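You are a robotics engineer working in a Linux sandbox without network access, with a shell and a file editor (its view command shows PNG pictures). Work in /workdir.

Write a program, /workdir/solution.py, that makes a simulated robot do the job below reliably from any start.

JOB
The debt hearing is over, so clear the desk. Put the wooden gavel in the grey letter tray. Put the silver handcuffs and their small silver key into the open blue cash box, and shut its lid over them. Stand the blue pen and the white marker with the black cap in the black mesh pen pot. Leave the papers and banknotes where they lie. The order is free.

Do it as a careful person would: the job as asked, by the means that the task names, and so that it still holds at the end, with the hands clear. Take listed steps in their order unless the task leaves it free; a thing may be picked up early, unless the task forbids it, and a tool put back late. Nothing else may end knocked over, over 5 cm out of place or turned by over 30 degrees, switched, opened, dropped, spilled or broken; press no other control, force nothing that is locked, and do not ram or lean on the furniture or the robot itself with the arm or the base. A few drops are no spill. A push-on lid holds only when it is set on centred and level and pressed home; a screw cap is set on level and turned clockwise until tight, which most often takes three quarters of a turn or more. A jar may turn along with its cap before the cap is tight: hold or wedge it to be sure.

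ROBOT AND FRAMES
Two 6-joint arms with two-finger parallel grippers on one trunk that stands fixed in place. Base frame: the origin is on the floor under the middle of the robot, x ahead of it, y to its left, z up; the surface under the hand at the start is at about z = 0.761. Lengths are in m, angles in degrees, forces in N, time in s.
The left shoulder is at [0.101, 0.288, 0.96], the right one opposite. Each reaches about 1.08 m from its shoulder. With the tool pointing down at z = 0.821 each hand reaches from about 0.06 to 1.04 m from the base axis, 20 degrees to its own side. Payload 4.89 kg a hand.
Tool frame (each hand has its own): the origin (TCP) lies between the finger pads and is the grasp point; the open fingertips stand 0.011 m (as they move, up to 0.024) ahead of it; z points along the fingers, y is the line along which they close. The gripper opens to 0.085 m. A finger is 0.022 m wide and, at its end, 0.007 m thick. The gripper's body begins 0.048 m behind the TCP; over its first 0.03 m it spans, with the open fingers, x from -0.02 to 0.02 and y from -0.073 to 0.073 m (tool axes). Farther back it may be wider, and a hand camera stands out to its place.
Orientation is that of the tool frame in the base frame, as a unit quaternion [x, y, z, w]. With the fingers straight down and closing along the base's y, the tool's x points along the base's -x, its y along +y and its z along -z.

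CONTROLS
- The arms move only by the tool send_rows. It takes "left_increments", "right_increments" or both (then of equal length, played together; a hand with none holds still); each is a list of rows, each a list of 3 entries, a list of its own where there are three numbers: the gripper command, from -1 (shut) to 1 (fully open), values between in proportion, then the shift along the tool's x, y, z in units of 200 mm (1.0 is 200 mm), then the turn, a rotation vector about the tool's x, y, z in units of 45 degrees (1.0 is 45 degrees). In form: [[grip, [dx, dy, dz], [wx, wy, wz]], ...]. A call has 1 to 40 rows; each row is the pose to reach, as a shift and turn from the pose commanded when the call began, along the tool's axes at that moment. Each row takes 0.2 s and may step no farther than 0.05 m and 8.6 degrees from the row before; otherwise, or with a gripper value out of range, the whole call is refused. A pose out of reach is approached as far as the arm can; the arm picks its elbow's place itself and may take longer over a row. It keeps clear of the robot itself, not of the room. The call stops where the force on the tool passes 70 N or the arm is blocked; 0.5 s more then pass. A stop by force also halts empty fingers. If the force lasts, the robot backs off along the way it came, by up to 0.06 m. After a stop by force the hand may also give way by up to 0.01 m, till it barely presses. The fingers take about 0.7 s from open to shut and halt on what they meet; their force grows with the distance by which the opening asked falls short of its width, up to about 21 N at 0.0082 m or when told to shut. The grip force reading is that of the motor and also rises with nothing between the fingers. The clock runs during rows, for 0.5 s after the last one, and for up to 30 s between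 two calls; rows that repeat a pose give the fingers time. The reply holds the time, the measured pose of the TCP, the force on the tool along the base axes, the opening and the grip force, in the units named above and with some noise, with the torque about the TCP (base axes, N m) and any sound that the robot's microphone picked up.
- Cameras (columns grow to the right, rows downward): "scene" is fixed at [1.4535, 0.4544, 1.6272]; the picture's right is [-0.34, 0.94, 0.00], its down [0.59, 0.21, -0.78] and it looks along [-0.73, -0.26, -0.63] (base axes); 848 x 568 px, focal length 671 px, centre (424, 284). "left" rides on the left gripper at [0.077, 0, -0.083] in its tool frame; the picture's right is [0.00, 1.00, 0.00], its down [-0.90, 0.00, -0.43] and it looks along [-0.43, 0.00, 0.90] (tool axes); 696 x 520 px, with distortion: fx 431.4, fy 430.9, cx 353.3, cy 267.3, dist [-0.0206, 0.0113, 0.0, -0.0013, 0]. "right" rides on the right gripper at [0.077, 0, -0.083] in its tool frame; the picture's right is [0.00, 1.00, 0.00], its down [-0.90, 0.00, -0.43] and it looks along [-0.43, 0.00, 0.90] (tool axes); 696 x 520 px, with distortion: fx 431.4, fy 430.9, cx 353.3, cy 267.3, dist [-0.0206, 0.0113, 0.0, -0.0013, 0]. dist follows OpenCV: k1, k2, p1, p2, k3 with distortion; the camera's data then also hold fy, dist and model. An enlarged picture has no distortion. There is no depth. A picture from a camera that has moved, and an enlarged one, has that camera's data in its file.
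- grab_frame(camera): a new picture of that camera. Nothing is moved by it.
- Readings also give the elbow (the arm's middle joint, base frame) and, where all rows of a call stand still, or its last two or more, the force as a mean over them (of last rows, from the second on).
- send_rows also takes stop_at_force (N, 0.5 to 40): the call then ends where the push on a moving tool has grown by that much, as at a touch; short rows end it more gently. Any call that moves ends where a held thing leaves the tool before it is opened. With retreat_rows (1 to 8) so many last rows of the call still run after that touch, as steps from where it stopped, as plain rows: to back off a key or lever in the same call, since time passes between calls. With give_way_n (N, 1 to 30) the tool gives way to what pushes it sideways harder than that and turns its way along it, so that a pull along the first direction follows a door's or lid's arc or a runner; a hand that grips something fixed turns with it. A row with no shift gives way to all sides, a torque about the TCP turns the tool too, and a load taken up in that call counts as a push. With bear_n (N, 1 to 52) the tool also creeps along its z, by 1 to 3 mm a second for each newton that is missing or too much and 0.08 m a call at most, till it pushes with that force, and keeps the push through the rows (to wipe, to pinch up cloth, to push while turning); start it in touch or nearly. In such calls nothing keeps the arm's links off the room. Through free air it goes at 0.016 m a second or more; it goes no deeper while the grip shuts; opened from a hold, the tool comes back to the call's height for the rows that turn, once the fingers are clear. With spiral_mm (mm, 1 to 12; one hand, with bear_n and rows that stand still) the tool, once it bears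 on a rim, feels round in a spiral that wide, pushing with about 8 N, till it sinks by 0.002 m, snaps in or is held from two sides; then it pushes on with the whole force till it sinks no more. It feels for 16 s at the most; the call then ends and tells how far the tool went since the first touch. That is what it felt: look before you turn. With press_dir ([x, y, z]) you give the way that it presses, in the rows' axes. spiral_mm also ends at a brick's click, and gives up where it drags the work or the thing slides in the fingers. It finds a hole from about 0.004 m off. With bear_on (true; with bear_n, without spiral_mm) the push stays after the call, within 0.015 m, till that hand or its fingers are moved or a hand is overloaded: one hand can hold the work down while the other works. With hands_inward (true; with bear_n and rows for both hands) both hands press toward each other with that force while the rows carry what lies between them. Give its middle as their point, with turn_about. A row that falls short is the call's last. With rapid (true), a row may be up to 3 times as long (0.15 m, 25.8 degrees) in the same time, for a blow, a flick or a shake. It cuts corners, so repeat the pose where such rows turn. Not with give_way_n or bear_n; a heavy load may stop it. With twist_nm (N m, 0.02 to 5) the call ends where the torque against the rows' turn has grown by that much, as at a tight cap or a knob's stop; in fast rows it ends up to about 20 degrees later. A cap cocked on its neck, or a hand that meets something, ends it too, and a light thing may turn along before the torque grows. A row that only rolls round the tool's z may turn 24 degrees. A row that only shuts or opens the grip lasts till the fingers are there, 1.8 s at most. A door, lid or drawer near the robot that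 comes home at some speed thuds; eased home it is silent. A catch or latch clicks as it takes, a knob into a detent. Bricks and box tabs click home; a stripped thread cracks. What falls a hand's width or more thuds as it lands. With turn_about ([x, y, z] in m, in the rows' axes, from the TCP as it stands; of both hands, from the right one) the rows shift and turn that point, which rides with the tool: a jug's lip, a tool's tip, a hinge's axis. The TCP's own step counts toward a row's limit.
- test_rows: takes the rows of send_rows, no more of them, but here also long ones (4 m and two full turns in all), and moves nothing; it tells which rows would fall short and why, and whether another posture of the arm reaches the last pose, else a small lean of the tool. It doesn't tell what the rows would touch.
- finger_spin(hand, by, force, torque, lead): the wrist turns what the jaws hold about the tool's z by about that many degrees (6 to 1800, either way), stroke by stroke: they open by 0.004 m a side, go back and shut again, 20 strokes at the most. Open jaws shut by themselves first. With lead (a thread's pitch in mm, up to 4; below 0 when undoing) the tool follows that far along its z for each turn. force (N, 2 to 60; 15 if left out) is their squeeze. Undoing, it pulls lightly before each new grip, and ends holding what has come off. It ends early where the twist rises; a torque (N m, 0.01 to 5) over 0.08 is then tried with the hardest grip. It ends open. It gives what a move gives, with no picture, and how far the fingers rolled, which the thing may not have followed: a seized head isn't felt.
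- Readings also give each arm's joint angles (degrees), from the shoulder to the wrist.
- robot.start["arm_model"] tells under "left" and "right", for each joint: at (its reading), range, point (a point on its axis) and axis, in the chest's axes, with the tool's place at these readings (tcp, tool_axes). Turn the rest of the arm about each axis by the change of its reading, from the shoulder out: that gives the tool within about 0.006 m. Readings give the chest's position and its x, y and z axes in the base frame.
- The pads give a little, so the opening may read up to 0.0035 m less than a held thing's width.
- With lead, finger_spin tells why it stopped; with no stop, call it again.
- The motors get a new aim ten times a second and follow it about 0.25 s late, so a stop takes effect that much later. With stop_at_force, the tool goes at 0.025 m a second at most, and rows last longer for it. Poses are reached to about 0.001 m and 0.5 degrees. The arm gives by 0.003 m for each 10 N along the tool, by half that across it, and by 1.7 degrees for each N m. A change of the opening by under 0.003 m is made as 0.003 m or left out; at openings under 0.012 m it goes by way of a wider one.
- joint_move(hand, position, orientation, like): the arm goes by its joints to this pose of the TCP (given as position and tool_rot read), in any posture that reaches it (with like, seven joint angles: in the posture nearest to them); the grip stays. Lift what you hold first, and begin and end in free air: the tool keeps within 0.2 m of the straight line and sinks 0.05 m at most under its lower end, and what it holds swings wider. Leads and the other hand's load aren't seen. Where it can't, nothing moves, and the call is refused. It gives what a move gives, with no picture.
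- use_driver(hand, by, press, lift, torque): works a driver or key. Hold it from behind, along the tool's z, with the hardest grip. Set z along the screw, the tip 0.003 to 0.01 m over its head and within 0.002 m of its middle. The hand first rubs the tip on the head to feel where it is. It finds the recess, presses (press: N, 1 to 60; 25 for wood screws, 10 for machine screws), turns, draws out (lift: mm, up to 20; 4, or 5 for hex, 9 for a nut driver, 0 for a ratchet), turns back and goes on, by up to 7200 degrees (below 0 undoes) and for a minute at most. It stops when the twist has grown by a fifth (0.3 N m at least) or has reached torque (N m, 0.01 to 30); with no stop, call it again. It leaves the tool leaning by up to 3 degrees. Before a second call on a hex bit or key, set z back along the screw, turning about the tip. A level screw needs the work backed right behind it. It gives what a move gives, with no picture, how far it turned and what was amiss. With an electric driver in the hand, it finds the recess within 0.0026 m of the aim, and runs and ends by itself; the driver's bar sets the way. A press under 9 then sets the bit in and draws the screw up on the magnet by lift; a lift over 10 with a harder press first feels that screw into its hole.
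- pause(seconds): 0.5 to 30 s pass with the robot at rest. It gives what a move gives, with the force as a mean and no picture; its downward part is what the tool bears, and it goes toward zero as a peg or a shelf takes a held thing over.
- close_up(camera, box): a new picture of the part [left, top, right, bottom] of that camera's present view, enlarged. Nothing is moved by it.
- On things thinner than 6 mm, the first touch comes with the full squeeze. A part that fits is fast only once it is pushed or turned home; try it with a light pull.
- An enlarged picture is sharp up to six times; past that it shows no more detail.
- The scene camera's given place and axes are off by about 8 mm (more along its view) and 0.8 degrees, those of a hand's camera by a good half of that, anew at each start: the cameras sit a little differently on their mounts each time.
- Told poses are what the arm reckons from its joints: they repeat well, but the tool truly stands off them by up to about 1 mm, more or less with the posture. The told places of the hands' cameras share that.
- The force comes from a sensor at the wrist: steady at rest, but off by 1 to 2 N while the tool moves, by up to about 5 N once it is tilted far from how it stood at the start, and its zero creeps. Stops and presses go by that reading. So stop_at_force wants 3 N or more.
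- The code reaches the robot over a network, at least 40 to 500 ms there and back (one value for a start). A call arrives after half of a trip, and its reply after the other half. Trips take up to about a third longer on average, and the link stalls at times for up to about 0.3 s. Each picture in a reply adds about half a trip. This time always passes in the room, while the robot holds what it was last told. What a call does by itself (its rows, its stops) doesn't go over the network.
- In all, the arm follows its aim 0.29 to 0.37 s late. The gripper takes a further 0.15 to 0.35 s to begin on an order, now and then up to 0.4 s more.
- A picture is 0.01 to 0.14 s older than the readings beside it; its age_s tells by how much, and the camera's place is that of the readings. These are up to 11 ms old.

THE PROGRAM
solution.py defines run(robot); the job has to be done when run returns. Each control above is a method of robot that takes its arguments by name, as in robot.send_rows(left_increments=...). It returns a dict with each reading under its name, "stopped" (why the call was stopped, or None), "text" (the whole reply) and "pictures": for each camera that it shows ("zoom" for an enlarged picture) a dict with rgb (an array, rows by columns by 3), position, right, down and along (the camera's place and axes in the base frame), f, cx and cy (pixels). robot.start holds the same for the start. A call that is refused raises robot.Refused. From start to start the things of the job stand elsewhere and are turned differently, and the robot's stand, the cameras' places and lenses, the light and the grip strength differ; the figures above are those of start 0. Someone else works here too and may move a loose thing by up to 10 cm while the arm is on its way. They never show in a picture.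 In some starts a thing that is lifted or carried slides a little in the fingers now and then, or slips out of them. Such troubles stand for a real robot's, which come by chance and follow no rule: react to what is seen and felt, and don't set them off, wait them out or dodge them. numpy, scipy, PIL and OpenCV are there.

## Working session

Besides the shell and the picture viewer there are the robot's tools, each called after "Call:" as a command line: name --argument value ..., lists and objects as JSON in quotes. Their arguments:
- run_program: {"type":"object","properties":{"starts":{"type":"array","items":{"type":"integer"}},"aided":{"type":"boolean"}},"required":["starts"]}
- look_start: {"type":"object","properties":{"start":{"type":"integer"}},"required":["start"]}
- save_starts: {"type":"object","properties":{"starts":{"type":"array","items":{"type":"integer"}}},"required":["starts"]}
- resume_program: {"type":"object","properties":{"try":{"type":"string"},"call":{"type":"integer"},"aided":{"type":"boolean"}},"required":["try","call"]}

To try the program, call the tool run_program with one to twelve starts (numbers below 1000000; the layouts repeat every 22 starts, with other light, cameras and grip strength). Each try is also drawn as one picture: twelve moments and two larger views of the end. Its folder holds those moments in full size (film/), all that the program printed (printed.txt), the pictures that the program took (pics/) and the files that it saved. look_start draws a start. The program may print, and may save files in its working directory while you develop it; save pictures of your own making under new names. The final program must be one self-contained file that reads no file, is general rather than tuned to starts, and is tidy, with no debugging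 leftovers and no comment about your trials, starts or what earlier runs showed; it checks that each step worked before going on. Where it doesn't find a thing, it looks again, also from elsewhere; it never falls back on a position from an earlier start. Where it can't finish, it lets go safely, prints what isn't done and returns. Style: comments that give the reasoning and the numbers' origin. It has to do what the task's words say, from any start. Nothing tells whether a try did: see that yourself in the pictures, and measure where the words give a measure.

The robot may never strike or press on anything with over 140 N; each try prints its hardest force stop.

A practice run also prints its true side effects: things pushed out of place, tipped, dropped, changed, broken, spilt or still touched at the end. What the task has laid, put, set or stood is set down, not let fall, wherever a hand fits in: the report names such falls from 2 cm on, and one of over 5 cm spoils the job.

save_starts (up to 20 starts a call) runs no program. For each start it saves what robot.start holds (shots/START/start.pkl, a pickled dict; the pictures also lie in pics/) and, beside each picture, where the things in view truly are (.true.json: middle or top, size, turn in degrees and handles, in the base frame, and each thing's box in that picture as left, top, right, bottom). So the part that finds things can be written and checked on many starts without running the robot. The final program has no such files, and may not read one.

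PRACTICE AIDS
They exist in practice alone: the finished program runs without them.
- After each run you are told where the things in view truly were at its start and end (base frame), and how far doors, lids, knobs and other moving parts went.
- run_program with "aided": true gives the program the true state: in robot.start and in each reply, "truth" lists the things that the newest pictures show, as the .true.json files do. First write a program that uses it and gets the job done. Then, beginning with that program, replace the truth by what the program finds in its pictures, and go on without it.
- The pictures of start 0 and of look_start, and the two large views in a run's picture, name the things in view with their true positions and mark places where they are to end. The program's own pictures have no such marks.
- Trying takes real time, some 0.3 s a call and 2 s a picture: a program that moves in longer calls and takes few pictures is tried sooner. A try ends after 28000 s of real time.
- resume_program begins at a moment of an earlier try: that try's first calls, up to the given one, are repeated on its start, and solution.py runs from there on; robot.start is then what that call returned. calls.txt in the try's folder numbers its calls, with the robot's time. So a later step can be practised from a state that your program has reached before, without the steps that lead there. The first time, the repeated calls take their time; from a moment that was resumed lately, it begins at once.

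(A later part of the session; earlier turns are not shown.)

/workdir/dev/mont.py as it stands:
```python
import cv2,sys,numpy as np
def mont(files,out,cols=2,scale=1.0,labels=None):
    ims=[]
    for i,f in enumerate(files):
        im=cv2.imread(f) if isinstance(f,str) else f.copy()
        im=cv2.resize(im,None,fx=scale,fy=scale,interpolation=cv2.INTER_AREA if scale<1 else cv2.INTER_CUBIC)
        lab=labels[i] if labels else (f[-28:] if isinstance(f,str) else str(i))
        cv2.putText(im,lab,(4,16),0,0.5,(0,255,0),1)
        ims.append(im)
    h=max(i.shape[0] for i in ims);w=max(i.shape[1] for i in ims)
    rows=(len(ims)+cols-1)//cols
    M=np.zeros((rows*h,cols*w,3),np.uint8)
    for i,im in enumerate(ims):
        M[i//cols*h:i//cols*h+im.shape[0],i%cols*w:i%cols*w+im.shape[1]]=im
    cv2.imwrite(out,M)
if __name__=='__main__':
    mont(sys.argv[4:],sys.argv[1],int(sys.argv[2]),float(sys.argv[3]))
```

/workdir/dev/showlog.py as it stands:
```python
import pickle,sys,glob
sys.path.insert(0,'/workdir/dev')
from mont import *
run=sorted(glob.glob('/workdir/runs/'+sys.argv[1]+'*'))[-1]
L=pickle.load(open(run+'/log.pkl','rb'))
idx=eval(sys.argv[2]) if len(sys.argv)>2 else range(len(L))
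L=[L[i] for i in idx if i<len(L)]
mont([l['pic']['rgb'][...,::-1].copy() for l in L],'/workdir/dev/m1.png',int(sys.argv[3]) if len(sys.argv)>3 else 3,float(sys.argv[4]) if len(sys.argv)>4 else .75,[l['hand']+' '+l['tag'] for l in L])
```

Call:
run_program --starts '[3,5,8,9,10,13,14,15,17,19,20,22]' --aided true

```text
start 3: the program ran to its end; ended at 39 s after 24 calls; force stops 0; side effects: none; picture: runs/006_start3/film.png
truly, at the start (base frame, m): gavel middle [0.973, -0.026, 0.781], turned -107.0 degrees; tray top [0.518, -0.478, 0.761], turned -173.0 degrees; handcuffs middle [0.854, 0.042, 0.761], turned -84.0 degrees; cash box middle [0.429, 0.237, 0.783], turned -48.0 degrees; cash box lid middle [0.525, 0.325, 0.891], turned to 105.0 degrees (shut 0.0, open 105.0); pen middle [0.848, -0.357, 0.762], turned -145.0 degrees; pen pot middle [0.343, -0.179, 0.806], turned 119.0 degrees; marker pen middle [0.808, -0.282, 0.766], turned -172.0 degrees; letter tray middle [0.518, -0.478, 0.789], turned -173.0 degrees
truly, at the end (base frame, m): gavel middle [0.973, -0.026, 0.781], turned -107.0 degrees; tray top [0.518, -0.478, 0.761], turned -173.0 degrees; handcuffs middle [0.854, 0.042, 0.761], turned -84.0 degrees; cash box middle [0.429, 0.237, 0.783], turned -48.0 degrees; cash box lid middle [0.525, 0.325, 0.891], turned to 105.0 degrees (shut 0.0, open 105.0); pen middle [0.848, -0.357, 0.762], turned -145.0 degrees; pen pot middle [0.343, -0.179, 0.806], turned 119.0 degrees; marker pen middle [0.808, -0.282, 0.766], turned -172.0 degrees; signed letter middle [0.827, -0.091, 0.757], its own corners [[0.781, 0.029, 0.757], [0.699, -0.094, 0.757], [0.874, -0.21, 0.757], [0.955, -0.087, 0.757]], 100% lying open; chain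 swivel middle [0.84, -0.068, 0.761], turned to 2.2 degrees (shut 0.0, open 100.0); chain link middle [0.83, -0.056, 0.761], turned to 1.8 degrees (shut 0.0, open 100.0); banknote middle [0.845, 0.117, 0.758], its own corners [[0.816, 0.197, 0.757], [0.808, 0.041, 0.758], [0.874, 0.038, 0.759], [0.882, 0.194, 0.759]], 100% lying open; banknote middle [0.856, 0.123, 0.759], its own corners [[0.837, 0.205, 0.758], [0.81, 0.051, 0.758], [0.875, 0.04, 0.759], [0.902, 0.194, 0.758]], 100% lying open; chain link middle [0.825, -0.034, 0.76], turned to -2.0 degrees (shut 0.0, open 100.0); left release lever middle [0.831, 0.036, 0.761], slid to -0.0 (shut 0.0, open 0.003); banknote middle [0.859, 0.13, 0.759], its own corners [[0.851, 0.214, 0.757], [0.803, 0.066, 0.757], [0.866, 0.045, 0.759], [0.914, 0.194, 0.758]], 100% lying open
truly, parts that move: cash box lid turns from 0 (shut) to 105 (open) degrees: 105 at the start, 105 to 105 on the way, 105 at the end; left cuff bow turns from 0 (shut) to 110 (open) degrees: 0 at the start, 0 to 0 on the way, 0 at the end; left release lever slides from 0 (shut) to 3 (open) mm: -0 at the start, -0 to -0 on the way, -0 at the end; chain swivel turns from 0 (shut) to 100 (open) degrees: 2.2 at the start, 2.2 to 2.2 on the way, 2.2 at the end; chain link turns from 0 (shut) to 100 (open) degrees: 1.8 at the start, 1.8 to 1.8 on the way, 1.8 at the end; chain link turns from 0 (shut) to 100 (open) degrees: -2 at the start, -2 to -2 on the way, -2 at the end
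NO ROUTE [[-65. -28. 107.  90.   0.  -5.]] [-0.00395915]
NO ROUTE [[ 27.  18.  74.  94. -27. -60.]] [0.00285219]
NO ROUTE [[ 65. -28. 107.  90.  -0.   5.]] [-0.00395915]
NO ROUTE [[-27.  18.  74.  94.  27.  60.]] [0.00285219]

start 5: the program ran to its end; ended at 35 s after 24 calls; force stops 0; side effects: none; picture: runs/006_start5/film.png
truly, at the start (base frame, m): gavel middle [0.956, 0.015, 0.787], turned -108.0 degrees; tray top [0.485, -0.366, 0.767], turned -33.0 degrees; handcuffs middle [0.839, 0.086, 0.767], turned -85.0 degrees; cash box middle [0.542, 0.39, 0.789], turned 98.0 degrees; handcuff key middle [0.356, 0.054, 0.764], turned 100.0 degrees; cash box lid middle [0.413, 0.372, 0.897], turned to 105.0 degrees (shut 0.0, open 105.0); pen middle [0.796, -0.322, 0.768], turned -23.0 degrees; pen pot middle [0.464, 0.169, 0.812], turned 16.0 degrees; marker pen middle [0.748, -0.22, 0.772], turned -22.0 degrees; letter tray middle [0.485, -0.366, 0.795], turned -33.0 degrees
truly, at the end (base frame, m): gavel middle [0.956, 0.015, 0.787], turned -108.0 degrees; handcuffs middle [0.839, 0.086, 0.767], turned -85.0 degrees; cash box middle [0.542, 0.39, 0.789], turned 98.0 degrees; cash box lid middle [0.413, 0.372, 0.897], turned to 105.0 degrees (shut 0.0, open 105.0); pen middle [0.796, -0.322, 0.768], turned -23.0 degrees; pen pot middle [0.464, 0.169, 0.812], turned 16.0 degrees; marker pen middle [0.748, -0.22, 0.772], turned -22.0 degrees; left release lever middle [0.816, 0.08, 0.767], slid to -0.0 (shut 0.0, open 0.003); chain swivel middle [0.814, 0.047, 0.767], turned to -5.5 degrees (shut 0.0, open 180.0); left cuff bow middle [0.856, 0.088, 0.768], turned to 0.0 degrees (shut 0.0, open 110.0); signed letter middle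 [0.809, -0.047, 0.763], its own corners [[0.765, 0.074, 0.763], [0.68, -0.048, 0.763], [0.853, -0.167, 0.763], [0.937, -0.046, 0.763]], 100% lying open; banknote middle [0.831, 0.161, 0.764], its own corners [[0.804, 0.241, 0.763], [0.793, 0.086, 0.764], [0.858, 0.081, 0.765], [0.869, 0.236, 0.765]], 100% lying open; chain link middle [0.81, 0.032, 0.766], turned to 2.7 degrees (shut 0.0, open 100.0); chain swivel middle [0.823, -0.024, 0.767], turned to 2.2 degrees (shut 0.0, open 100.0); banknote middle [0.845, 0.158, 0.764], its own corners [[0.813, 0.236, 0.763], [0.812, 0.08, 0.763], [0.878, 0.08, 0.765], [0.878, 0.236, 0.765]], 100% lying open; banknote middle [0.842, 0.166, 0.765], its own corners [[0.824, 0.249, 0.764], [0.795, 0.096, 0.764], [0.859, 0.083, 0.765], [0.889, 0.236, 0.764]], 100% lying open
truly, parts that move: cash box lid turns from 0 (shut) to 105 (open) degrees: 105 at the start, 105 to 105 on the way, 105 at the end; chain swivel turns from 0 (shut) to 180 (open) degrees: -5.5 at the start, -5.5 to -5.5 on the way, -5.5 at the end; left cuff bow turns from 0 (shut) to 110 (open) degrees: 0 at the start, 0 to 0 on the way, 0 at the end; chain link turns from 0 (shut) to 100 (open) degrees: 2.7 at the start, 2.7 to 2.7 on the way, 2.7 at the end; left release lever slides from 0 (shut) to 3 (open) mm: -0 at the start, -0 to -0 on the way, -0 at the end; chain swivel turns from 0 (shut) to 180 (open) degrees: -5.5 at the start, -5.5 to -5.5 on the way, -5.5 at the end; chain swivel turns from 0 (shut) to 100 (open) degrees: 2.2 at the start, 2.2 to 2.2 on the way, 2.2 at the end
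NO ROUTE [[-65. -28. 107.  90.   0.  -5.]] [-0.00395915]
NO ROUTE [[ 27.  18.  74.  94. -27. -60.]] [0.00285219]
NO ROUTE [[ 65. -28. 107.  90.  -0.   5.]] [-0.00395915]
NO ROUTE [[-27.  18.  74.  94.  27.  60.]] [0.00285219]

start 8: the program ran to its end; ended at 36 s after 24 calls; force stops 0; side effects: none; picture: runs/006_start8/film.png
truly, at the start (base frame, m): gavel middle [0.989, -0.19, 0.782], turned -117.0 degrees; tray top [0.435, -0.401, 0.762], turned 30.0 degrees; handcuffs middle [0.885, -0.101, 0.763], turned -95.0 degrees; cash box middle [0.639, 0.16, 0.785], turned 75.0 degrees; handcuff key middle [0.667, -0.129, 0.76], turned 137.0 degrees; cash box lid middle [0.513, 0.194, 0.892], turned to 105.0 degrees (shut 0.0, open 105.0); pen middle [0.84, -0.523, 0.763], turned -3.0 degrees; pen pot middle [0.434, -0.08, 0.807], turned 36.0 degrees; marker pen middle [0.755, -0.434, 0.767], turned 5.0 degrees; letter tray middle [0.435, -0.401, 0.791], turned 30.0 degrees
truly, at the end (base frame, m): gavel middle [0.989, -0.19, 0.782], turned -117.0 degrees; tray top [0.435, -0.401, 0.762], turned 30.0 degrees; handcuffs middle [0.885, -0.101, 0.763], turned -95.0 degrees; cash box middle [0.639, 0.16, 0.785], turned 75.0 degrees; handcuff key middle [0.667, -0.129, 0.76], turned 137.0 degrees; cash box lid middle [0.513, 0.194, 0.892], turned to 105.0 degrees (shut 0.0, open 105.0); pen middle [0.84, -0.523, 0.763], turned -3.0 degrees; pen pot middle [0.434, -0.08, 0.807], turned 36.0 degrees; marker pen middle [0.755, -0.434, 0.767], turned 5.0 degrees; highlighter middle [0.838, 0.151, 0.767], turned -20.0 degrees; chain swivel middle [0.854, -0.134, 0.762], turned to -5.5 degrees (shut 0.0, open 180.0); chain link middle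 [0.848, -0.149, 0.762], turned to 2.7 degrees (shut 0.0, open 100.0); left release lever middle [0.861, -0.102, 0.763], slid to -0.0 (shut 0.0, open 0.003); chain link middle [0.842, -0.17, 0.762], turned to -2.0 degrees (shut 0.0, open 100.0); chain link middle [0.843, -0.193, 0.763], turned to 1.8 degrees (shut 0.0, open 100.0); right release lever middle [0.864, -0.189, 0.763], slid to -0.0 (shut 0.0, open 0.003)
truly, parts that move: cash box lid turns from 0 (shut) to 105 (open) degrees: 105 at the start, 105 to 105 on the way, 105 at the end; chain swivel turns from 0 (shut) to 180 (open) degrees: -5.5 at the start, -5.5 to -5.5 on the way, -5.5 at the end; chain link turns from 0 (shut) to 100 (open) degrees: 2.7 at the start, 2.7 to 2.7 on the way, 2.7 at the end; left release lever slides from 0 (shut) to 3 (open) mm: -0 at the start, -0 to -0 on the way, -0 at the end; chain link turns from 0 (shut) to 100 (open) degrees: -2 at the start, -2 to -2 on the way, -2 at the end; chain link turns from 0 (shut) to 100 (open) degrees: 1.8 at the start, 1.8 to 1.8 on the way, 1.8 at the end; right release lever slides from 0 (shut) to 3 (open) mm: -0 at the start, -0 to -0 on the way, -0 at the end
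NO ROUTE [[-65. -28. 107.  90.   0.  -5.]] [-0.00395915]
NO ROUTE [[ 27.  18.  74.  94. -27. -60.]] [0.00285219]
NO ROUTE [[ 65. -28. 107.  90.  -0.   5.]] [-0.00395915]
NO ROUTE [[-27.  18.  74.  94.  27.  60.]] [0.00285219]

start 9: the program ran to its end; ended at 36 s after 24 calls; force stops 0; side effects: none; picture: runs/006_start9/film.png
truly, at the start (base frame, m): gavel middle [0.945, -0.164, 0.777], turned -116.0 degrees; tray top [0.373, -0.51, 0.757], turned 9.0 degrees; handcuffs middle [0.84, -0.077, 0.757], turned -94.0 degrees; cash box middle [0.478, 0.042, 0.779], turned -128.0 degrees; handcuff key middle [0.279, 0.007, 0.754], turned -162.0 degrees; cash box lid middle [0.581, -0.037, 0.887], turned to 105.0 degrees (shut 0.0, open 105.0); pen middle [0.737, -0.474, 0.758], turned -32.0 degrees; pen pot middle [0.487, -0.221, 0.802], turned 7.0 degrees; marker pen middle [0.716, -0.412, 0.762], turned 6.0 degrees
truly, at the end (base frame, m): gavel middle [0.945, -0.164, 0.777], turned -116.0 degrees; tray top [0.373, -0.51, 0.757], turned 9.0 degrees; handcuffs middle [0.84, -0.077, 0.757], turned -94.0 degrees; cash box middle [0.478, 0.042, 0.779], turned -128.0 degrees; handcuff key middle [0.279, 0.007, 0.754], turned -162.0 degrees; cash box lid middle [0.581, -0.037, 0.887], turned to 105.0 degrees (shut 0.0, open 105.0); pen middle [0.737, -0.474, 0.758], turned -32.0 degrees; pen pot middle [0.487, -0.221, 0.802], turned 7.0 degrees; marker pen middle [0.716, -0.412, 0.762], turned 6.0 degrees; chain swivel middle [0.81, -0.111, 0.757], turned to -5.5 degrees (shut 0.0, open 180.0); chain link middle [0.803, -0.126, 0.756], turned to 2.7 degrees (shut 0.0, open 100.0); highlighter middle [0.788, 0.174, 0.761], turned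 -19.0 degrees; chain link middle [0.798, -0.147, 0.756], turned to -2.0 degrees (shut 0.0, open 100.0); left release lever middle [0.816, -0.079, 0.757], slid to -0.0 (shut 0.0, open 0.003); chain link middle [0.799, -0.17, 0.757], turned to 1.8 degrees (shut 0.0, open 100.0); right release lever middle [0.821, -0.166, 0.757], slid to -0.0 (shut 0.0, open 0.003)
truly, parts that move: cash box lid turns from 0 (shut) to 105 (open) degrees: 105 at the start, 105 to 105 on the way, 105 at the end; chain swivel turns from 0 (shut) to 180 (open) degrees: -5.5 at the start, -5.5 to -5.5 on the way, -5.5 at the end; chain link turns from 0 (shut) to 100 (open) degrees: 2.7 at the start, 2.7 to 2.7 on the way, 2.7 at the end; left release lever slides from 0 (shut) to 3 (open) mm: -0 at the start, -0 to -0 on the way, -0 at the end; chain link turns from 0 (shut) to 100 (open) degrees: -2 at the start, -2 to -2 on the way, -2 at the end; chain link turns from 0 (shut) to 100 (open) degrees: 1.8 at the start, 1.8 to 1.8 on the way, 1.8 at the end; right release lever slides from 0 (shut) to 3 (open) mm: -0 at the start, -0 to -0 on the way, -0 at the end
NO ROUTE [[-65. -28. 107.  90.   0.  -5.]] [-0.00395915]
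NO ROUTE [[ 27.  18.  74.  94. -27. -60.]] [0.00285219]
NO ROUTE [[ 65. -28. 107.  90.  -0.   5.]] [-0.00395915]
NO ROUTE [[-27.  18.  74.  94.  27.  60.]] [0.00285219]

start 10: the program ran to its end; ended at 34 s after 24 calls; force stops 0; side effects: none; picture: runs/006_start10/film.png
truly, at the start (base frame, m): gavel middle [0.931, -0.057, 0.789], turned -117.0 degrees; tray top [0.426, -0.524, 0.769], turned 105.0 degrees; handcuffs middle [0.826, 0.031, 0.77], turned -94.0 degrees; cash box middle [0.513, 0.44, 0.792], turned -121.0 degrees; handcuff key middle [0.35, -0.096, 0.767], turned -152.0 degrees; cash box lid middle [0.625, 0.374, 0.899], turned to 105.0 degrees (shut 0.0, open 105.0); pen middle [0.723, -0.366, 0.77], turned -32.0 degrees; pen pot middle [0.431, 0.001, 0.814], turned 38.0 degrees; marker pen middle [0.725, -0.274, 0.774], turned -168.0 degrees
truly, at the end (base frame, m): gavel middle [0.931, -0.057, 0.789], turned -117.0 degrees; tray top [0.426, -0.524, 0.769], turned 105.0 degrees; handcuffs middle [0.826, 0.031, 0.77], turned -94.0 degrees; cash box middle [0.513, 0.44, 0.792], turned -121.0 degrees; cash box lid middle [0.625, 0.374, 0.899], turned to 105.0 degrees (shut 0.0, open 105.0); pen middle [0.723, -0.366, 0.77], turned -32.0 degrees; pen pot middle [0.431, 0.001, 0.814], turned 38.0 degrees; marker pen middle [0.725, -0.274, 0.774], turned -168.0 degrees; chain swivel middle [0.793, -0.075, 0.77], turned to 2.2 degrees (shut 0.0, open 100.0); chain link middle [0.785, -0.062, 0.77], turned to 1.8 degrees (shut 0.0, open 100.0); signed letter middle [0.776, -0.096, 0.766], its own corners [[0.751, 0.03, 0.766], [0.649, -0.077, 0.765], [0.802, -0.222, 0.765], [0.903, -0.114, 0.766]], 100% lying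 open; right release lever middle [0.806, -0.058, 0.77], slid to -0.0 (shut 0.0, open 0.003); right cuff middle [0.829, -0.062, 0.77], turned to -1.0 degrees (shut 0.0, open 180.0); right cuff bow middle [0.845, -0.087, 0.77], turned to 0.0 degrees (shut 0.0, open 110.0); banknote middle [0.829, 0.106, 0.767], its own corners [[0.815, 0.19, 0.766], [0.78, 0.038, 0.766], [0.844, 0.023, 0.768], [0.879, 0.175, 0.768]], 100% lying open; chain link middle [0.784, -0.039, 0.769], turned to -2.0 degrees (shut 0.0, open 100.0)
truly, parts that move: cash box lid turns from 0 (shut) to 105 (open) degrees: 105 at the start, 105 to 105 on the way, 105 at the end; left release lever slides from 0 (shut) to 3 (open) mm: -0 at the start, -0 to -0 on the way, -0 at the end; chain swivel turns from 0 (shut) to 100 (open) degrees: 2.2 at the start, 2.2 to 2.2 on the way, 2.2 at the end; chain link turns from 0 (shut) to 100 (open) degrees: 1.8 at the start, 1.8 to 1.8 on the way, 1.8 at the end; right release lever slides from 0 (shut) to 3 (open) mm: -0 at the start, -0 to -0 on the way, -0 at the end; right cuff turns from 0 (shut) to 180 (open) degrees: -1 at the start, -1 to -1 on the way, -1 at the end; right cuff bow turns from 0 (shut) to 110 (open) degrees: 0 at the start, 0 to 0 on the way, 0 at the end; chain link turns from 0 (shut) to 100 (open) degrees: 1.8 at the start, 1.8 to 1.8 on the way, 1.8 at the end
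NO ROUTE [[-65. -28. 107.  90.   0.  -5.]] [-0.00395915]
NO ROUTE [[ 27.  18.  74.  94. -27. -60.]] [0.00285219]
NO ROUTE [[ 65. -28. 107.  90.  -0.   5.]] [-0.00395915]
NO ROUTE [[-27.  18.  74.  94.  27.  60.]] [0.00285219]

start 13: the program ran to its end; ended at 39 s after 27 calls; force stops 1, the hardest at 102 N; side effects: none; picture: runs/006_start13/film.png
truly, at the start (base frame, m): gavel middle [1.036, 0.076, 0.775], turned -111.0 degrees; tray top [0.589, -0.4, 0.755], turned 173.0 degrees; handcuffs middle [0.923, 0.153, 0.755], turned -89.0 degrees; cash box middle [0.509, 0.575, 0.777], turned 45.0 degrees; handcuff key middle [0.509, 0.034, 0.752], turned 57.0 degrees; cash box lid middle [0.416, 0.667, 0.885], turned to 105.0 degrees (shut 0.0, open 105.0); pen middle [0.856, -0.251, 0.756], turned -27.0 degrees; pen pot middle [0.625, 0.254, 0.8], turned 22.0 degrees; marker pen middle [0.813, -0.168, 0.76], turned -15.0 degrees; letter tray middle [0.589, -0.4, 0.783], turned 173.0 degrees
truly, at the end (base frame, m): gavel middle [1.036, 0.076, 0.775], turned -111.0 degrees; tray top [0.589, -0.4, 0.755], turned 173.0 degrees; handcuffs middle [0.923, 0.153, 0.755], turned -89.0 degrees; cash box middle [0.509, 0.575, 0.777], turned 45.0 degrees; cash box lid middle [0.416, 0.667, 0.885], turned to 105.0 degrees (shut 0.0, open 105.0); pen middle [0.856, -0.251, 0.756], turned -27.0 degrees; pen pot middle [0.625, 0.254, 0.8], turned 22.0 degrees; marker pen middle [0.813, -0.168, 0.76], turned -15.0 degrees; signed letter middle [0.885, 0.023, 0.751], its own corners [[0.848, 0.146, 0.751], [0.757, 0.03, 0.751], [0.922, -0.1, 0.751], [1.013, 0.016, 0.751]], 100% lying open; chain swivel middle [0.9, 0.045, 0.755], turned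 to 2.2 degrees (shut 0.0, open 100.0); chain link middle [0.891, 0.057, 0.755], turned to 1.8 degrees (shut 0.0, open 100.0); chain link middle [0.887, 0.08, 0.754], turned to -2.0 degrees (shut 0.0, open 100.0); right cuff bow middle [0.953, 0.038, 0.755], turned to 0.0 degrees (shut 0.0, open 110.0); right cuff middle [0.934, 0.061, 0.755], turned to -1.0 degrees (shut 0.0, open 180.0); chain link middle [0.891, 0.102, 0.754], turned to 2.7 degrees (shut 0.0, open 100.0); binder clip middle [0.99, -0.217, 0.759], turned 21.0 degrees
truly, parts that move: cash box lid turns from 0 (shut) to 105 (open) degrees: 105 at the start, 105 to 105 on the way, 105 at the end; right cuff bow turns from 0 (shut) to 110 (open) degrees: 0 at the start, 0 to 0 on the way, 0 at the end; right cuff turns from 0 (shut) to 180 (open) degrees: -1 at the start, -1 to -1 on the way, -1 at the end; left release lever slides from 0 (shut) to 3 (open) mm: -0 at the start, -0 to -0 on the way, -0 at the end; chain swivel turns from 0 (shut) to 100 (open) degrees: 2.2 at the start, 2.2 to 2.2 on the way, 2.2 at the end; chain link turns from 0 (shut) to 100 (open) degrees: 1.8 at the start, 1.8 to 1.8 on the way, 1.8 at the end; chain link turns from 0 (shut) to 100 (open) degrees: -2 at the start, -2 to -2 on the way, -2 at the end; chain link turns from 0 (shut) to 100 (open) degrees: 2.7 at the start, 2.7 to 2.7 on the way, 2.7 at the end
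NO ROUTE [[-65. -28. 107.  90.   0.  -5.]] [-0.00395915]
stopped stopped in row 7 (left hand): the force on the tool passed its limit at 102 N (the readings are from after the stop) (hand on the other arm); the commanded pose is now the measured one
NO ROUTE [[ 65. -28. 107.  90.  -0.   5.]] [-0.00395915]
NO ROUTE [[-27.  18.  74.  94.  27.  60.]] [0.00285219]

start 14: the program ran to its end; ended at 36 s after 24 calls; force stops 0; side effects: none; picture: runs/006_start14/film.png
truly, at the start (base frame, m): gavel middle [0.941, -0.082, 0.785], turned -117.0 degrees; tray top [0.402, -0.386, 0.764], turned 62.0 degrees; handcuffs middle [0.836, 0.005, 0.765], turned -94.0 degrees; cash box middle [0.45, 0.419, 0.787], turned 27.0 degrees; cash box lid middle [0.391, 0.535, 0.895], turned to 105.0 degrees (shut 0.0, open 105.0); pen middle [0.716, -0.417, 0.765], turned 5.0 degrees; pen pot middle [0.444, -0.101, 0.809], turned 66.0 degrees; marker pen middle [0.691, -0.3, 0.77], turned 144.0 degrees; highlighter middle [0.785, 0.257, 0.769], turned -19.0 degrees
truly, at the end (base frame, m): gavel middle [0.941, -0.082, 0.785], turned -117.0 degrees; tray top [0.402, -0.386, 0.764], turned 62.0 degrees; handcuffs middle [0.836, 0.005, 0.765], turned -94.0 degrees; cash box middle [0.45, 0.419, 0.787], turned 27.0 degrees; cash box lid middle [0.391, 0.535, 0.895], turned to 105.0 degrees (shut 0.0, open 105.0); pen middle [0.716, -0.417, 0.765], turned 5.0 degrees; pen pot middle [0.444, -0.101, 0.809], turned 66.0 degrees; marker pen middle [0.691, -0.3, 0.77], turned 144.0 degrees; chain swivel middle [0.803, -0.101, 0.765], turned to 2.2 degrees (shut 0.0, open 100.0); chain link middle [0.795, -0.087, 0.765], turned to 1.8 degrees (shut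 0.0, open 100.0); right release lever middle [0.817, -0.083, 0.765], slid to -0.0 (shut 0.0, open 0.003); signed letter middle [0.786, -0.121, 0.761], its own corners [[0.761, 0.005, 0.761], [0.659, -0.103, 0.761], [0.812, -0.247, 0.761], [0.913, -0.14, 0.761]], 100% lying open; chain link middle [0.794, -0.065, 0.764], turned to -2.0 degrees (shut 0.0, open 100.0); right cuff middle [0.839, -0.088, 0.765], turned to -1.0 degrees (shut 0.0, open 180.0); chain link middle [0.799, -0.043, 0.764], turned to 2.7 degrees (shut 0.0, open 100.0); banknote middle [0.84, 0.081, 0.762], its own corners [[0.825, 0.164, 0.761], [0.79, 0.012, 0.762], [0.855, -0.003, 0.763], [0.889, 0.15, 0.763]], 100% lying open
truly, parts that move: cash box lid turns from 0 (shut) to 105 (open) degrees: 105 at the start, 105 to 105 on the way, 105 at the end; left cuff bow turns from 0 (shut) to 110 (open) degrees: 0 at the start, 0 to 0 on the way, 0 at the end; left release lever slides from 0 (shut) to 3 (open) mm: -0 at the start, -0 to -0 on the way, -0 at the end; chain swivel turns from 0 (shut) to 100 (open) degrees: 2.2 at the start, 2.2 to 2.2 on the way, 2.2 at the end; chain link turns from 0 (shut) to 100 (open) degrees: 1.8 at the start, 1.8 to 1.8 on the way, 1.8 at the end; right release lever slides from 0 (shut) to 3 (open) mm: -0 at the start, -0 to -0 on the way, -0 at the end; chain link turns from 0 (shut) to 100 (open) degrees: -2 at the start, -2 to -2 on the way, -2 at the end; right cuff turns from 0 (shut) to 180 (open) degrees: -1 at the start, -1 to -1 on the way, -1 at the end
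NO ROUTE [[-65. -28. 107.  90.   0.  -5.]] [-0.00395915]
NO ROUTE [[ 27.  18.  74.  94. -27. -60.]] [0.00285219]
NO ROUTE [[ 65. -28. 107.  90.  -0.   5.]] [-0.00395915]
NO ROUTE [[-27.  18.  74.  94.  27.  60.]] [0.00285219]

start 15: the program ran to its end; ended at 37 s after 24 calls; force stops 0; side effects: none; picture: runs/006_start15/film.png
truly, at the start (base frame, m): gavel middle [0.97, -0.215, 0.778], turned -119.0 degrees; tray top [0.312, -0.591, 0.758], turned -10.0 degrees; handcuffs middle [0.868, -0.124, 0.759], turned -96.0 degrees; cash box middle [0.461, 0.074, 0.78], turned 156.0 degrees; handcuff key middle [0.631, -0.221, 0.756], turned 54.0 degrees; cash box lid middle [0.407, -0.045, 0.888], turned to 105.0 degrees (shut 0.0, open 105.0); pen middle [0.647, -0.72, 0.759], turned -95.0 degrees; pen pot middle [0.467, -0.287, 0.803], turned 168.0 degrees; marker pen middle [0.698, -0.506, 0.763], turned 156.0 degrees
truly, at the end (base frame, m): gavel middle [0.97, -0.215, 0.778], turned -119.0 degrees; tray top [0.312, -0.591, 0.758], turned -10.0 degrees; handcuffs middle [0.868, -0.124, 0.759], turned -96.0 degrees; cash box middle [0.461, 0.074, 0.78], turned 156.0 degrees; handcuff key middle [0.631, -0.221, 0.756], turned 54.0 degrees; cash box lid middle [0.407, -0.045, 0.888], turned to 105.0 degrees (shut 0.0, open 105.0); pen middle [0.647, -0.72, 0.759], turned -95.0 degrees; pen pot middle [0.467, -0.287, 0.803], turned 168.0 degrees; marker pen middle [0.698, -0.506, 0.763], turned 156.0 degrees; highlighter middle [0.825, 0.129, 0.763], turned -21.0 degrees; left release lever middle [0.844, -0.125, 0.758], slid to -0.0 (shut 0.0, open 0.003); chain swivel middle [0.836, -0.157, 0.758], turned to -5.5 degrees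 (shut 0.0, open 180.0); chain link middle [0.83, -0.171, 0.758], turned to 2.7 degrees (shut 0.0, open 100.0); chain link middle [0.823, -0.192, 0.758], turned to -2.0 degrees (shut 0.0, open 100.0); left cuff bow middle [0.885, -0.125, 0.759], turned to 0.0 degrees (shut 0.0, open 110.0); chain link middle [0.824, -0.215, 0.758], turned to 1.8 degrees (shut 0.0, open 100.0)
truly, parts that move: cash box lid turns from 0 (shut) to 105 (open) degrees: 105 at the start, 105 to 105 on the way, 105 at the end; left release lever slides from 0 (shut) to 3 (open) mm: -0 at the start, -0 to -0 on the way, -0 at the end; chain swivel turns from 0 (shut) to 180 (open) degrees: -5.5 at the start, -5.5 to -5.5 on the way, -5.5 at the end; chain link turns from 0 (shut) to 100 (open) degrees: 2.7 at the start, 2.7 to 2.7 on the way, 2.7 at the end; chain link turns from 0 (shut) to 100 (open) degrees: -2 at the start, -2 to -2 on the way, -2 at the end; left cuff bow turns from 0 (shut) to 110 (open) degrees: 0 at the start, 0 to 0 on the way, 0 at the end; chain link turns from 0 (shut) to 100 (open) degrees: 1.8 at the start, 1.8 to 1.8 on the way, 1.8 at the end
NO ROUTE [[-65. -28. 107.  90.   0.  -5.]] [-0.00395915]
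NO ROUTE [[ 27.  18.  74.  94. -27. -60.]] [0.00285219]
NO ROUTE [[ 65. -28. 107.  90.  -0.   5.]] [-0.00395915]
NO ROUTE [[-27.  18.  74.  94.  27.  60.]] [0.00285219]

start 17: the program ran to its end; ended at 32 s after 24 calls; force stops 0; side effects: none; picture: runs/006_start17/film.png
truly, at the start (base frame, m): gavel middle [0.93, -0.062, 0.791], turned -116.0 degrees; tray top [0.428, -0.479, 0.771], turned 12.0 degrees; handcuffs middle [0.824, 0.024, 0.772], turned -93.0 degrees; cash box middle [0.486, 0.437, 0.794], turned -151.0 degrees; handcuff key middle [0.261, 0.118, 0.769], turned -143.0 degrees; cash box lid middle [0.549, 0.324, 0.901], turned to 105.0 degrees (shut 0.0, open 105.0); pen middle [0.833, -0.4, 0.772], turned -4.0 degrees; pen pot middle [0.448, -0.035, 0.816], turned 147.0 degrees; marker pen middle [0.717, -0.29, 0.776], turned -176.0 degrees; highlighter middle [0.771, 0.275, 0.776], turned -18.0 degrees
truly, at the end (base frame, m): gavel middle [0.93, -0.062, 0.791], turned -116.0 degrees; tray top [0.428, -0.479, 0.771], turned 12.0 degrees; handcuffs middle [0.824, 0.024, 0.772], turned -93.0 degrees; cash box middle [0.486, 0.437, 0.794], turned -151.0 degrees; cash box lid middle [0.549, 0.324, 0.901], turned to 105.0 degrees (shut 0.0, open 105.0); pen middle [0.833, -0.4, 0.772], turned -4.0 degrees; pen pot middle [0.448, -0.035, 0.816], turned 147.0 degrees; marker pen middle [0.717, -0.29, 0.776], turned -176.0 degrees; chain swivel middle [0.792, -0.082, 0.772], turned to 2.2 degrees (shut 0.0, open 100.0); chain link middle [0.784, -0.069, 0.772], turned to 1.8 degrees (shut 0.0, open 100.0); signed letter middle [0.776, -0.102, 0.768], its own corners [[0.749, 0.023, 0.768], [0.648, -0.085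, 0.767], [0.802, -0.228, 0.767], [0.903, -0.12, 0.768]], 100% lying open; right release lever middle [0.805, -0.064, 0.772], slid to -0.0 (shut 0.0, open 0.003); right cuff middle [0.828, -0.069, 0.772], turned to -1.0 degrees (shut 0.0, open 180.0); right cuff bow middle [0.844, -0.094, 0.772], turned to 0.0 degrees (shut 0.0, open 110.0); chain link middle [0.782, -0.046, 0.771], turned to -2.0 degrees (shut 0.0, open 100.0); banknote middle [0.827, 0.1, 0.769], its own corners [[0.812, 0.183, 0.768], [0.778, 0.031, 0.768], [0.843, 0.017, 0.77], [0.876, 0.169, 0.77]], 100% lying open
truly, parts that move: cash box lid turns from 0 (shut) to 105 (open) degrees: 105 at the start, 105 to 105 on the way, 105 at the end; left release lever slides from 0 (shut) to 3 (open) mm: -0 at the start, -0 to -0 on the way, -0 at the end; chain swivel turns from 0 (shut) to 100 (open) degrees: 2.2 at the start, 2.2 to 2.2 on the way, 2.2 at the end; chain link turns from 0 (shut) to 100 (open) degrees: 1.8 at the start, 1.8 to 1.8 on the way, 1.8 at the end; right release lever slides from 0 (shut) to 3 (open) mm: -0 at the start, -0 to -0 on the way, -0 at the end; right cuff turns from 0 (shut) to 180 (open) degrees: -1 at the start, -1 to -1 on the way, -1 at the end; right cuff bow turns from 0 (shut) to 110 (open) degrees: 0 at the start, 0 to 0 on the way, 0 at the end; chain link turns from 0 (shut) to 100 (open) degrees: -2 at the start, -2 to -2 on the way, -2 at the end
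NO ROUTE [[-65. -28. 107.  90.   0.  -5.]] [-0.00395915]
NO ROUTE [[ 27.  18.  74.  94. -27. -60.]] [0.00285219]
NO ROUTE [[ 65. -28. 107.  90.  -0.   5.]] [-0.00395915]
NO ROUTE [[-27.  18.  74.  94.  27.  60.]] [0.00285219]

start 19: the program ran to its end; ended at 34 s after 24 calls; force stops 0; side effects: none; picture: runs/006_start19/film.png
truly, at the start (base frame, m): gavel middle [0.944, 0.059, 0.781], turned -112.0 degrees; tray top [0.434, -0.283, 0.761], turned -64.0 degrees; handcuffs middle [0.831, 0.138, 0.762], turned -89.0 degrees; cash box middle [0.491, 0.268, 0.784], turned -51.0 degrees; handcuff key middle [0.245, 0.056, 0.759], turned 148.0 degrees; cash box lid middle [0.592, 0.35, 0.891], turned to 105.0 degrees (shut 0.0, open 105.0); pen middle [0.8, -0.3, 0.762], turned 7.0 degrees; pen pot middle [0.332, 0.037, 0.806], turned -8.0 degrees; marker pen middle [0.736, -0.248, 0.766], turned 9.0 degrees; letter tray middle [0.434, -0.283, 0.79], turned -64.0 degrees
truly, at the end (base frame, m): gavel middle [0.944, 0.059, 0.781], turned -112.0 degrees; tray top [0.434, -0.283, 0.761], turned -64.0 degrees; handcuffs middle [0.831, 0.138, 0.762], turned -89.0 degrees; cash box middle [0.491, 0.268, 0.784], turned -51.0 degrees; cash box lid middle [0.592, 0.35, 0.891], turned to 105.0 degrees (shut 0.0, open 105.0); pen middle [0.8, -0.3, 0.762], turned 7.0 degrees; marker pen middle [0.736, -0.248, 0.766], turned 9.0 degrees; chain swivel middle [0.804, 0.101, 0.761], turned to -5.5 degrees (shut 0.0, open 180.0); chain link middle [0.799, 0.087, 0.761], turned to 2.7 degrees (shut 0.0, open 100.0); left release lever middle [0.808, 0.134, 0.762], slid to -0.0 (shut 0.0, open 0.003); chain link middle [0.795, 0.065, 0.761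], turned to -2.0 degrees (shut 0.0, open 100.0); chain link middle [0.798, 0.042, 0.762], turned to 1.8 degrees (shut 0.0, open 100.0); left cuff bow middle [0.849, 0.139, 0.763], turned to 0.0 degrees (shut 0.0, open 110.0); right release lever middle [0.819, 0.048, 0.762], slid to -0.0 (shut 0.0, open 0.003); chain swivel middle [0.807, 0.03, 0.762], turned to 2.2 degrees (shut 0.0, open 100.0); right cuff middle [0.842, 0.045, 0.762], turned to -1.0 degrees (shut 0.0, open 180.0)
truly, parts that move: cash box lid turns from 0 (shut) to 105 (open) degrees: 105 at the start, 105 to 105 on the way, 105 at the end; chain swivel turns from 0 (shut) to 180 (open) degrees: -5.5 at the start, -5.5 to -5.5 on the way, -5.5 at the end; chain link turns from 0 (shut) to 100 (open) degrees: 2.7 at the start, 2.7 to 2.7 on the way, 2.7 at the end; left release lever slides from 0 (shut) to 3 (open) mm: -0 at the start, -0 to -0 on the way, -0 at the end; chain link turns from 0 (shut) to 100 (open) degrees: -2 at the start, -2 to -2 on the way, -2 at the end; chain link turns from 0 (shut) to 100 (open) degrees: 1.8 at the start, 1.8 to 1.8 on the way, 1.8 at the end; left cuff bow turns from 0 (shut) to 110 (open) degrees: 0 at the start, 0 to 0 on the way, 0 at the end; chain swivel turns from 0 (shut) to 100 (open) degrees: 2.2 at the start, 2.2 to 2.2 on the way, 2.2 at the end
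NO ROUTE [[-65. -28. 107.  90.   0.  -5.]] [-0.00395915]
NO ROUTE [[ 27.  18.  74.  94. -27. -60.]] [0.00285219]
NO ROUTE [[ 65. -28. 107.  90.  -0.   5.]] [-0.00395915]
NO ROUTE [[-27.  18.  74.  94.  27.  60.]] [0.00285219]

start 20: the program ran to its end; ended at 44 s after 24 calls; force stops 0; side effects: none; picture: runs/006_start20/film.png
truly, at the start (base frame, m): gavel middle [0.955, 0.026, 0.781], turned -109.0 degrees; tray top [0.467, -0.289, 0.761], turned -90.0 degrees; handcuffs middle [0.839, 0.099, 0.762], turned -86.0 degrees; cash box middle [0.344, 0.337, 0.784], turned -172.0 degrees; handcuff key middle [0.544, 0.077, 0.759], turned -120.0 degrees; cash box lid middle [0.362, 0.208, 0.891], turned to 105.0 degrees (shut 0.0, open 105.0); pen middle [0.798, -0.345, 0.762], turned 6.0 degrees; pen pot middle [0.428, 0.042, 0.806], turned 35.0 degrees; marker pen middle [0.77, -0.219, 0.766], turned 27.0 degrees
truly, at the end (base frame, m): gavel middle [0.955, 0.026, 0.781], turned -109.0 degrees; tray top [0.467, -0.289, 0.761], turned -90.0 degrees; handcuffs middle [0.839, 0.099, 0.762], turned -86.0 degrees; cash box middle [0.344, 0.337, 0.784], turned -172.0 degrees; handcuff key middle [0.544, 0.077, 0.759], turned -120.0 degrees; cash box lid middle [0.362, 0.208, 0.891], turned to 105.0 degrees (shut 0.0, open 105.0); pen middle [0.798, -0.345, 0.762], turned 6.0 degrees; pen pot middle [0.428, 0.042, 0.806], turned 35.0 degrees; marker pen middle [0.77, -0.219, 0.766], turned 27.0 degrees; left release lever middle [0.816, 0.094, 0.762], slid to -0.0 (shut 0.0, open 0.003); chain swivel middle [0.814, 0.061, 0.762], turned to -5.5 degrees (shut 0.0, open 180.0); chain link middle [0.809, 0.046, 0.761], turned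 to 2.7 degrees (shut 0.0, open 100.0); left cuff bow middle [0.856, 0.101, 0.763], turned to 0.0 degrees (shut 0.0, open 110.0); chain link middle [0.806, 0.024, 0.761], turned to -2.0 degrees (shut 0.0, open 100.0); banknote middle [0.833, 0.174, 0.759], its own corners [[0.807, 0.255, 0.758], [0.793, 0.1, 0.759], [0.858, 0.094, 0.76], [0.873, 0.249, 0.76]], 100% lying open; signed letter middle [0.807, -0.033, 0.758], its own corners [[0.765, 0.089, 0.758], [0.678, -0.031, 0.758], [0.848, -0.154, 0.758], [0.935, -0.034, 0.758]], 100% lying open
truly, parts that move: cash box lid turns from 0 (shut) to 105 (open) degrees: 105 at the start, 105 to 105 on the way, 105 at the end; chain swivel turns from 0 (shut) to 180 (open) degrees: -5.5 at the start, -5.5 to -5.5 on the way, -5.5 at the end; chain link turns from 0 (shut) to 100 (open) degrees: 2.7 at the start, 2.7 to 2.7 on the way, 2.7 at the end; left cuff bow turns from 0 (shut) to 110 (open) degrees: 0 at the start, 0 to 0 on the way, 0 at the end; chain link turns from 0 (shut) to 100 (open) degrees: -2 at the start, -2 to -2 on the way, -2 at the end; left release lever slides from 0 (shut) to 3 (open) mm: -0 at the start, -0 to -0 on the way, -0 at the end
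NO ROUTE [[-65. -28. 107.  90.   0.  -5.]] [-0.00395915]
NO ROUTE [[ 27.  18.  74.  94. -27. -60.]] [0.00285219]
NO ROUTE [[ 65. -28. 107.  90.  -0.   5.]] [-0.00395915]
NO ROUTE [[-27.  18.  74.  94.  27.  60.]] [0.00285219]

start 22: the program ran to its end; ended at 44 s after 24 calls; force stops 1, the hardest at 99 N; side effects: none; picture: runs/006_start22/film.png
truly, at the start (base frame, m): gavel middle [1.002, 0.091, 0.794], turned -110.0 degrees; tray top [0.517, -0.279, 0.773], turned -65.0 degrees; handcuffs middle [0.886, 0.166, 0.774], turned -87.0 degrees; cash box middle [0.452, 0.425, 0.796], turned 22.0 degrees; handcuff key middle [0.383, 0.26, 0.771], turned 111.0 degrees; cash box lid middle [0.404, 0.545, 0.904], turned to 105.0 degrees (shut 0.0, open 105.0); pen middle [0.803, -0.243, 0.774], turned -2.0 degrees; pen pot middle [0.647, -0.028, 0.818], turned -139.0 degrees; marker pen middle [0.803, -0.182, 0.779], turned 13.0 degrees; highlighter middle [0.806, 0.409, 0.778], turned -12.0 degrees; letter tray middle [0.517, -0.279, 0.802], turned -65.0 degrees; calculator middle [0.85, 0.522, 0.779], turned -95.0 degrees
truly, at the end (base frame, m): gavel middle [1.002, 0.091, 0.794], turned -110.0 degrees; tray top [0.517, -0.279, 0.773], turned -65.0 degrees; handcuffs middle [0.886, 0.166, 0.774], turned -87.0 degrees; cash box middle [0.452, 0.425, 0.796], turned 22.0 degrees; cash box lid middle [0.404, 0.545, 0.904], turned to 105.0 degrees (shut 0.0, open 105.0); pen middle [0.803, -0.243, 0.774], turned -2.0 degrees; pen pot middle [0.647, -0.028, 0.818], turned -139.0 degrees; marker pen middle [0.803, -0.182, 0.779], turned 13.0 degrees; chain link middle [0.853, 0.091, 0.773], turned to -2.0 degrees (shut 0.0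, open 100.0); chain link middle [0.856, 0.113, 0.773], turned to 2.7 degrees (shut 0.0, open 100.0); chain swivel middle [0.861, 0.128, 0.774], turned to -5.5 degrees (shut 0.0, open 180.0); chain link middle [0.857, 0.069, 0.774], turned to 1.8 degrees (shut 0.0, open 100.0); left release lever middle [0.863, 0.161, 0.774], slid to -0.0 (shut 0.0, open 0.003); chain swivel middle [0.867, 0.057, 0.774], turned to 2.2 degrees (shut 0.0, open 100.0); right release lever middle [0.878, 0.075, 0.774], slid to -0.0 (shut 0.0, open 0.003); signed letter middle [0.852, 0.034, 0.77], its own corners [[0.812, 0.156, 0.77], [0.724, 0.037, 0.77], [0.893, -0.088, 0.77], [0.981, 0.031, 0.77]], 100% lying open
truly, parts that move: cash box lid turns from 0 (shut) to 105 (open) degrees: 105 at the start, 105 to 105 on the way, 105 at the end; chain link turns from 0 (shut) to 100 (open) degrees: -2 at the start, -2 to -2 on the way, -2 at the end; chain link turns from 0 (shut) to 100 (open) degrees: 2.7 at the start, 2.7 to 2.7 on the way, 2.7 at the end; chain swivel turns from 0 (shut) to 180 (open) degrees: -5.5 at the start, -5.5 to -5.5 on the way, -5.5 at the end; chain link turns from 0 (shut) to 100 (open) degrees: 1.8 at the start, 1.8 to 1.8 on the way, 1.8 at the end; chain swivel turns from 0 (shut) to 100 (open) degrees: 2.2 at the start, 2.2 to 2.2 on the way, 2.2 at the end; right cuff turns from 0 (shut) to 180 (open) degrees: -1 at the start, -1 to -1 on the way, -1 at the end; right release lever slides from 0 (shut) to 3 (open) mm: -0 at the start, -0 to -0 on the way, -0 at the end
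NO ROUTE [[-65. -28. 107.  90.   0.  -5.]] [-0.00395915]
stopped stopped in row 6 (right hand): the force on the tool passed its limit at 99 N (the readings are from after the stop) (hand on the other arm); the commanded pose is now the measured one
NO ROUTE [[ 27.  18.  74.  94. -27. -60.]] [0.00285219]
NO ROUTE [[ 65. -28. 107.  90.  -0.   5.]] [-0.00395915]
NO ROUTE [[-27.  18.  74.  94.  27.  60.]] [0.00285219]
```

```bash
cd /workdir; ls runs; python3 dev/showlog.py "*start15" "range(12)" 4 0.7
```

```text
003_start1
004_start21
005_start21
006_start10
006_start13
006_start14
006_start15
006_start17
006_start19
006_start20
006_start22
006_start3
006_start5
006_start8
006_start9
```

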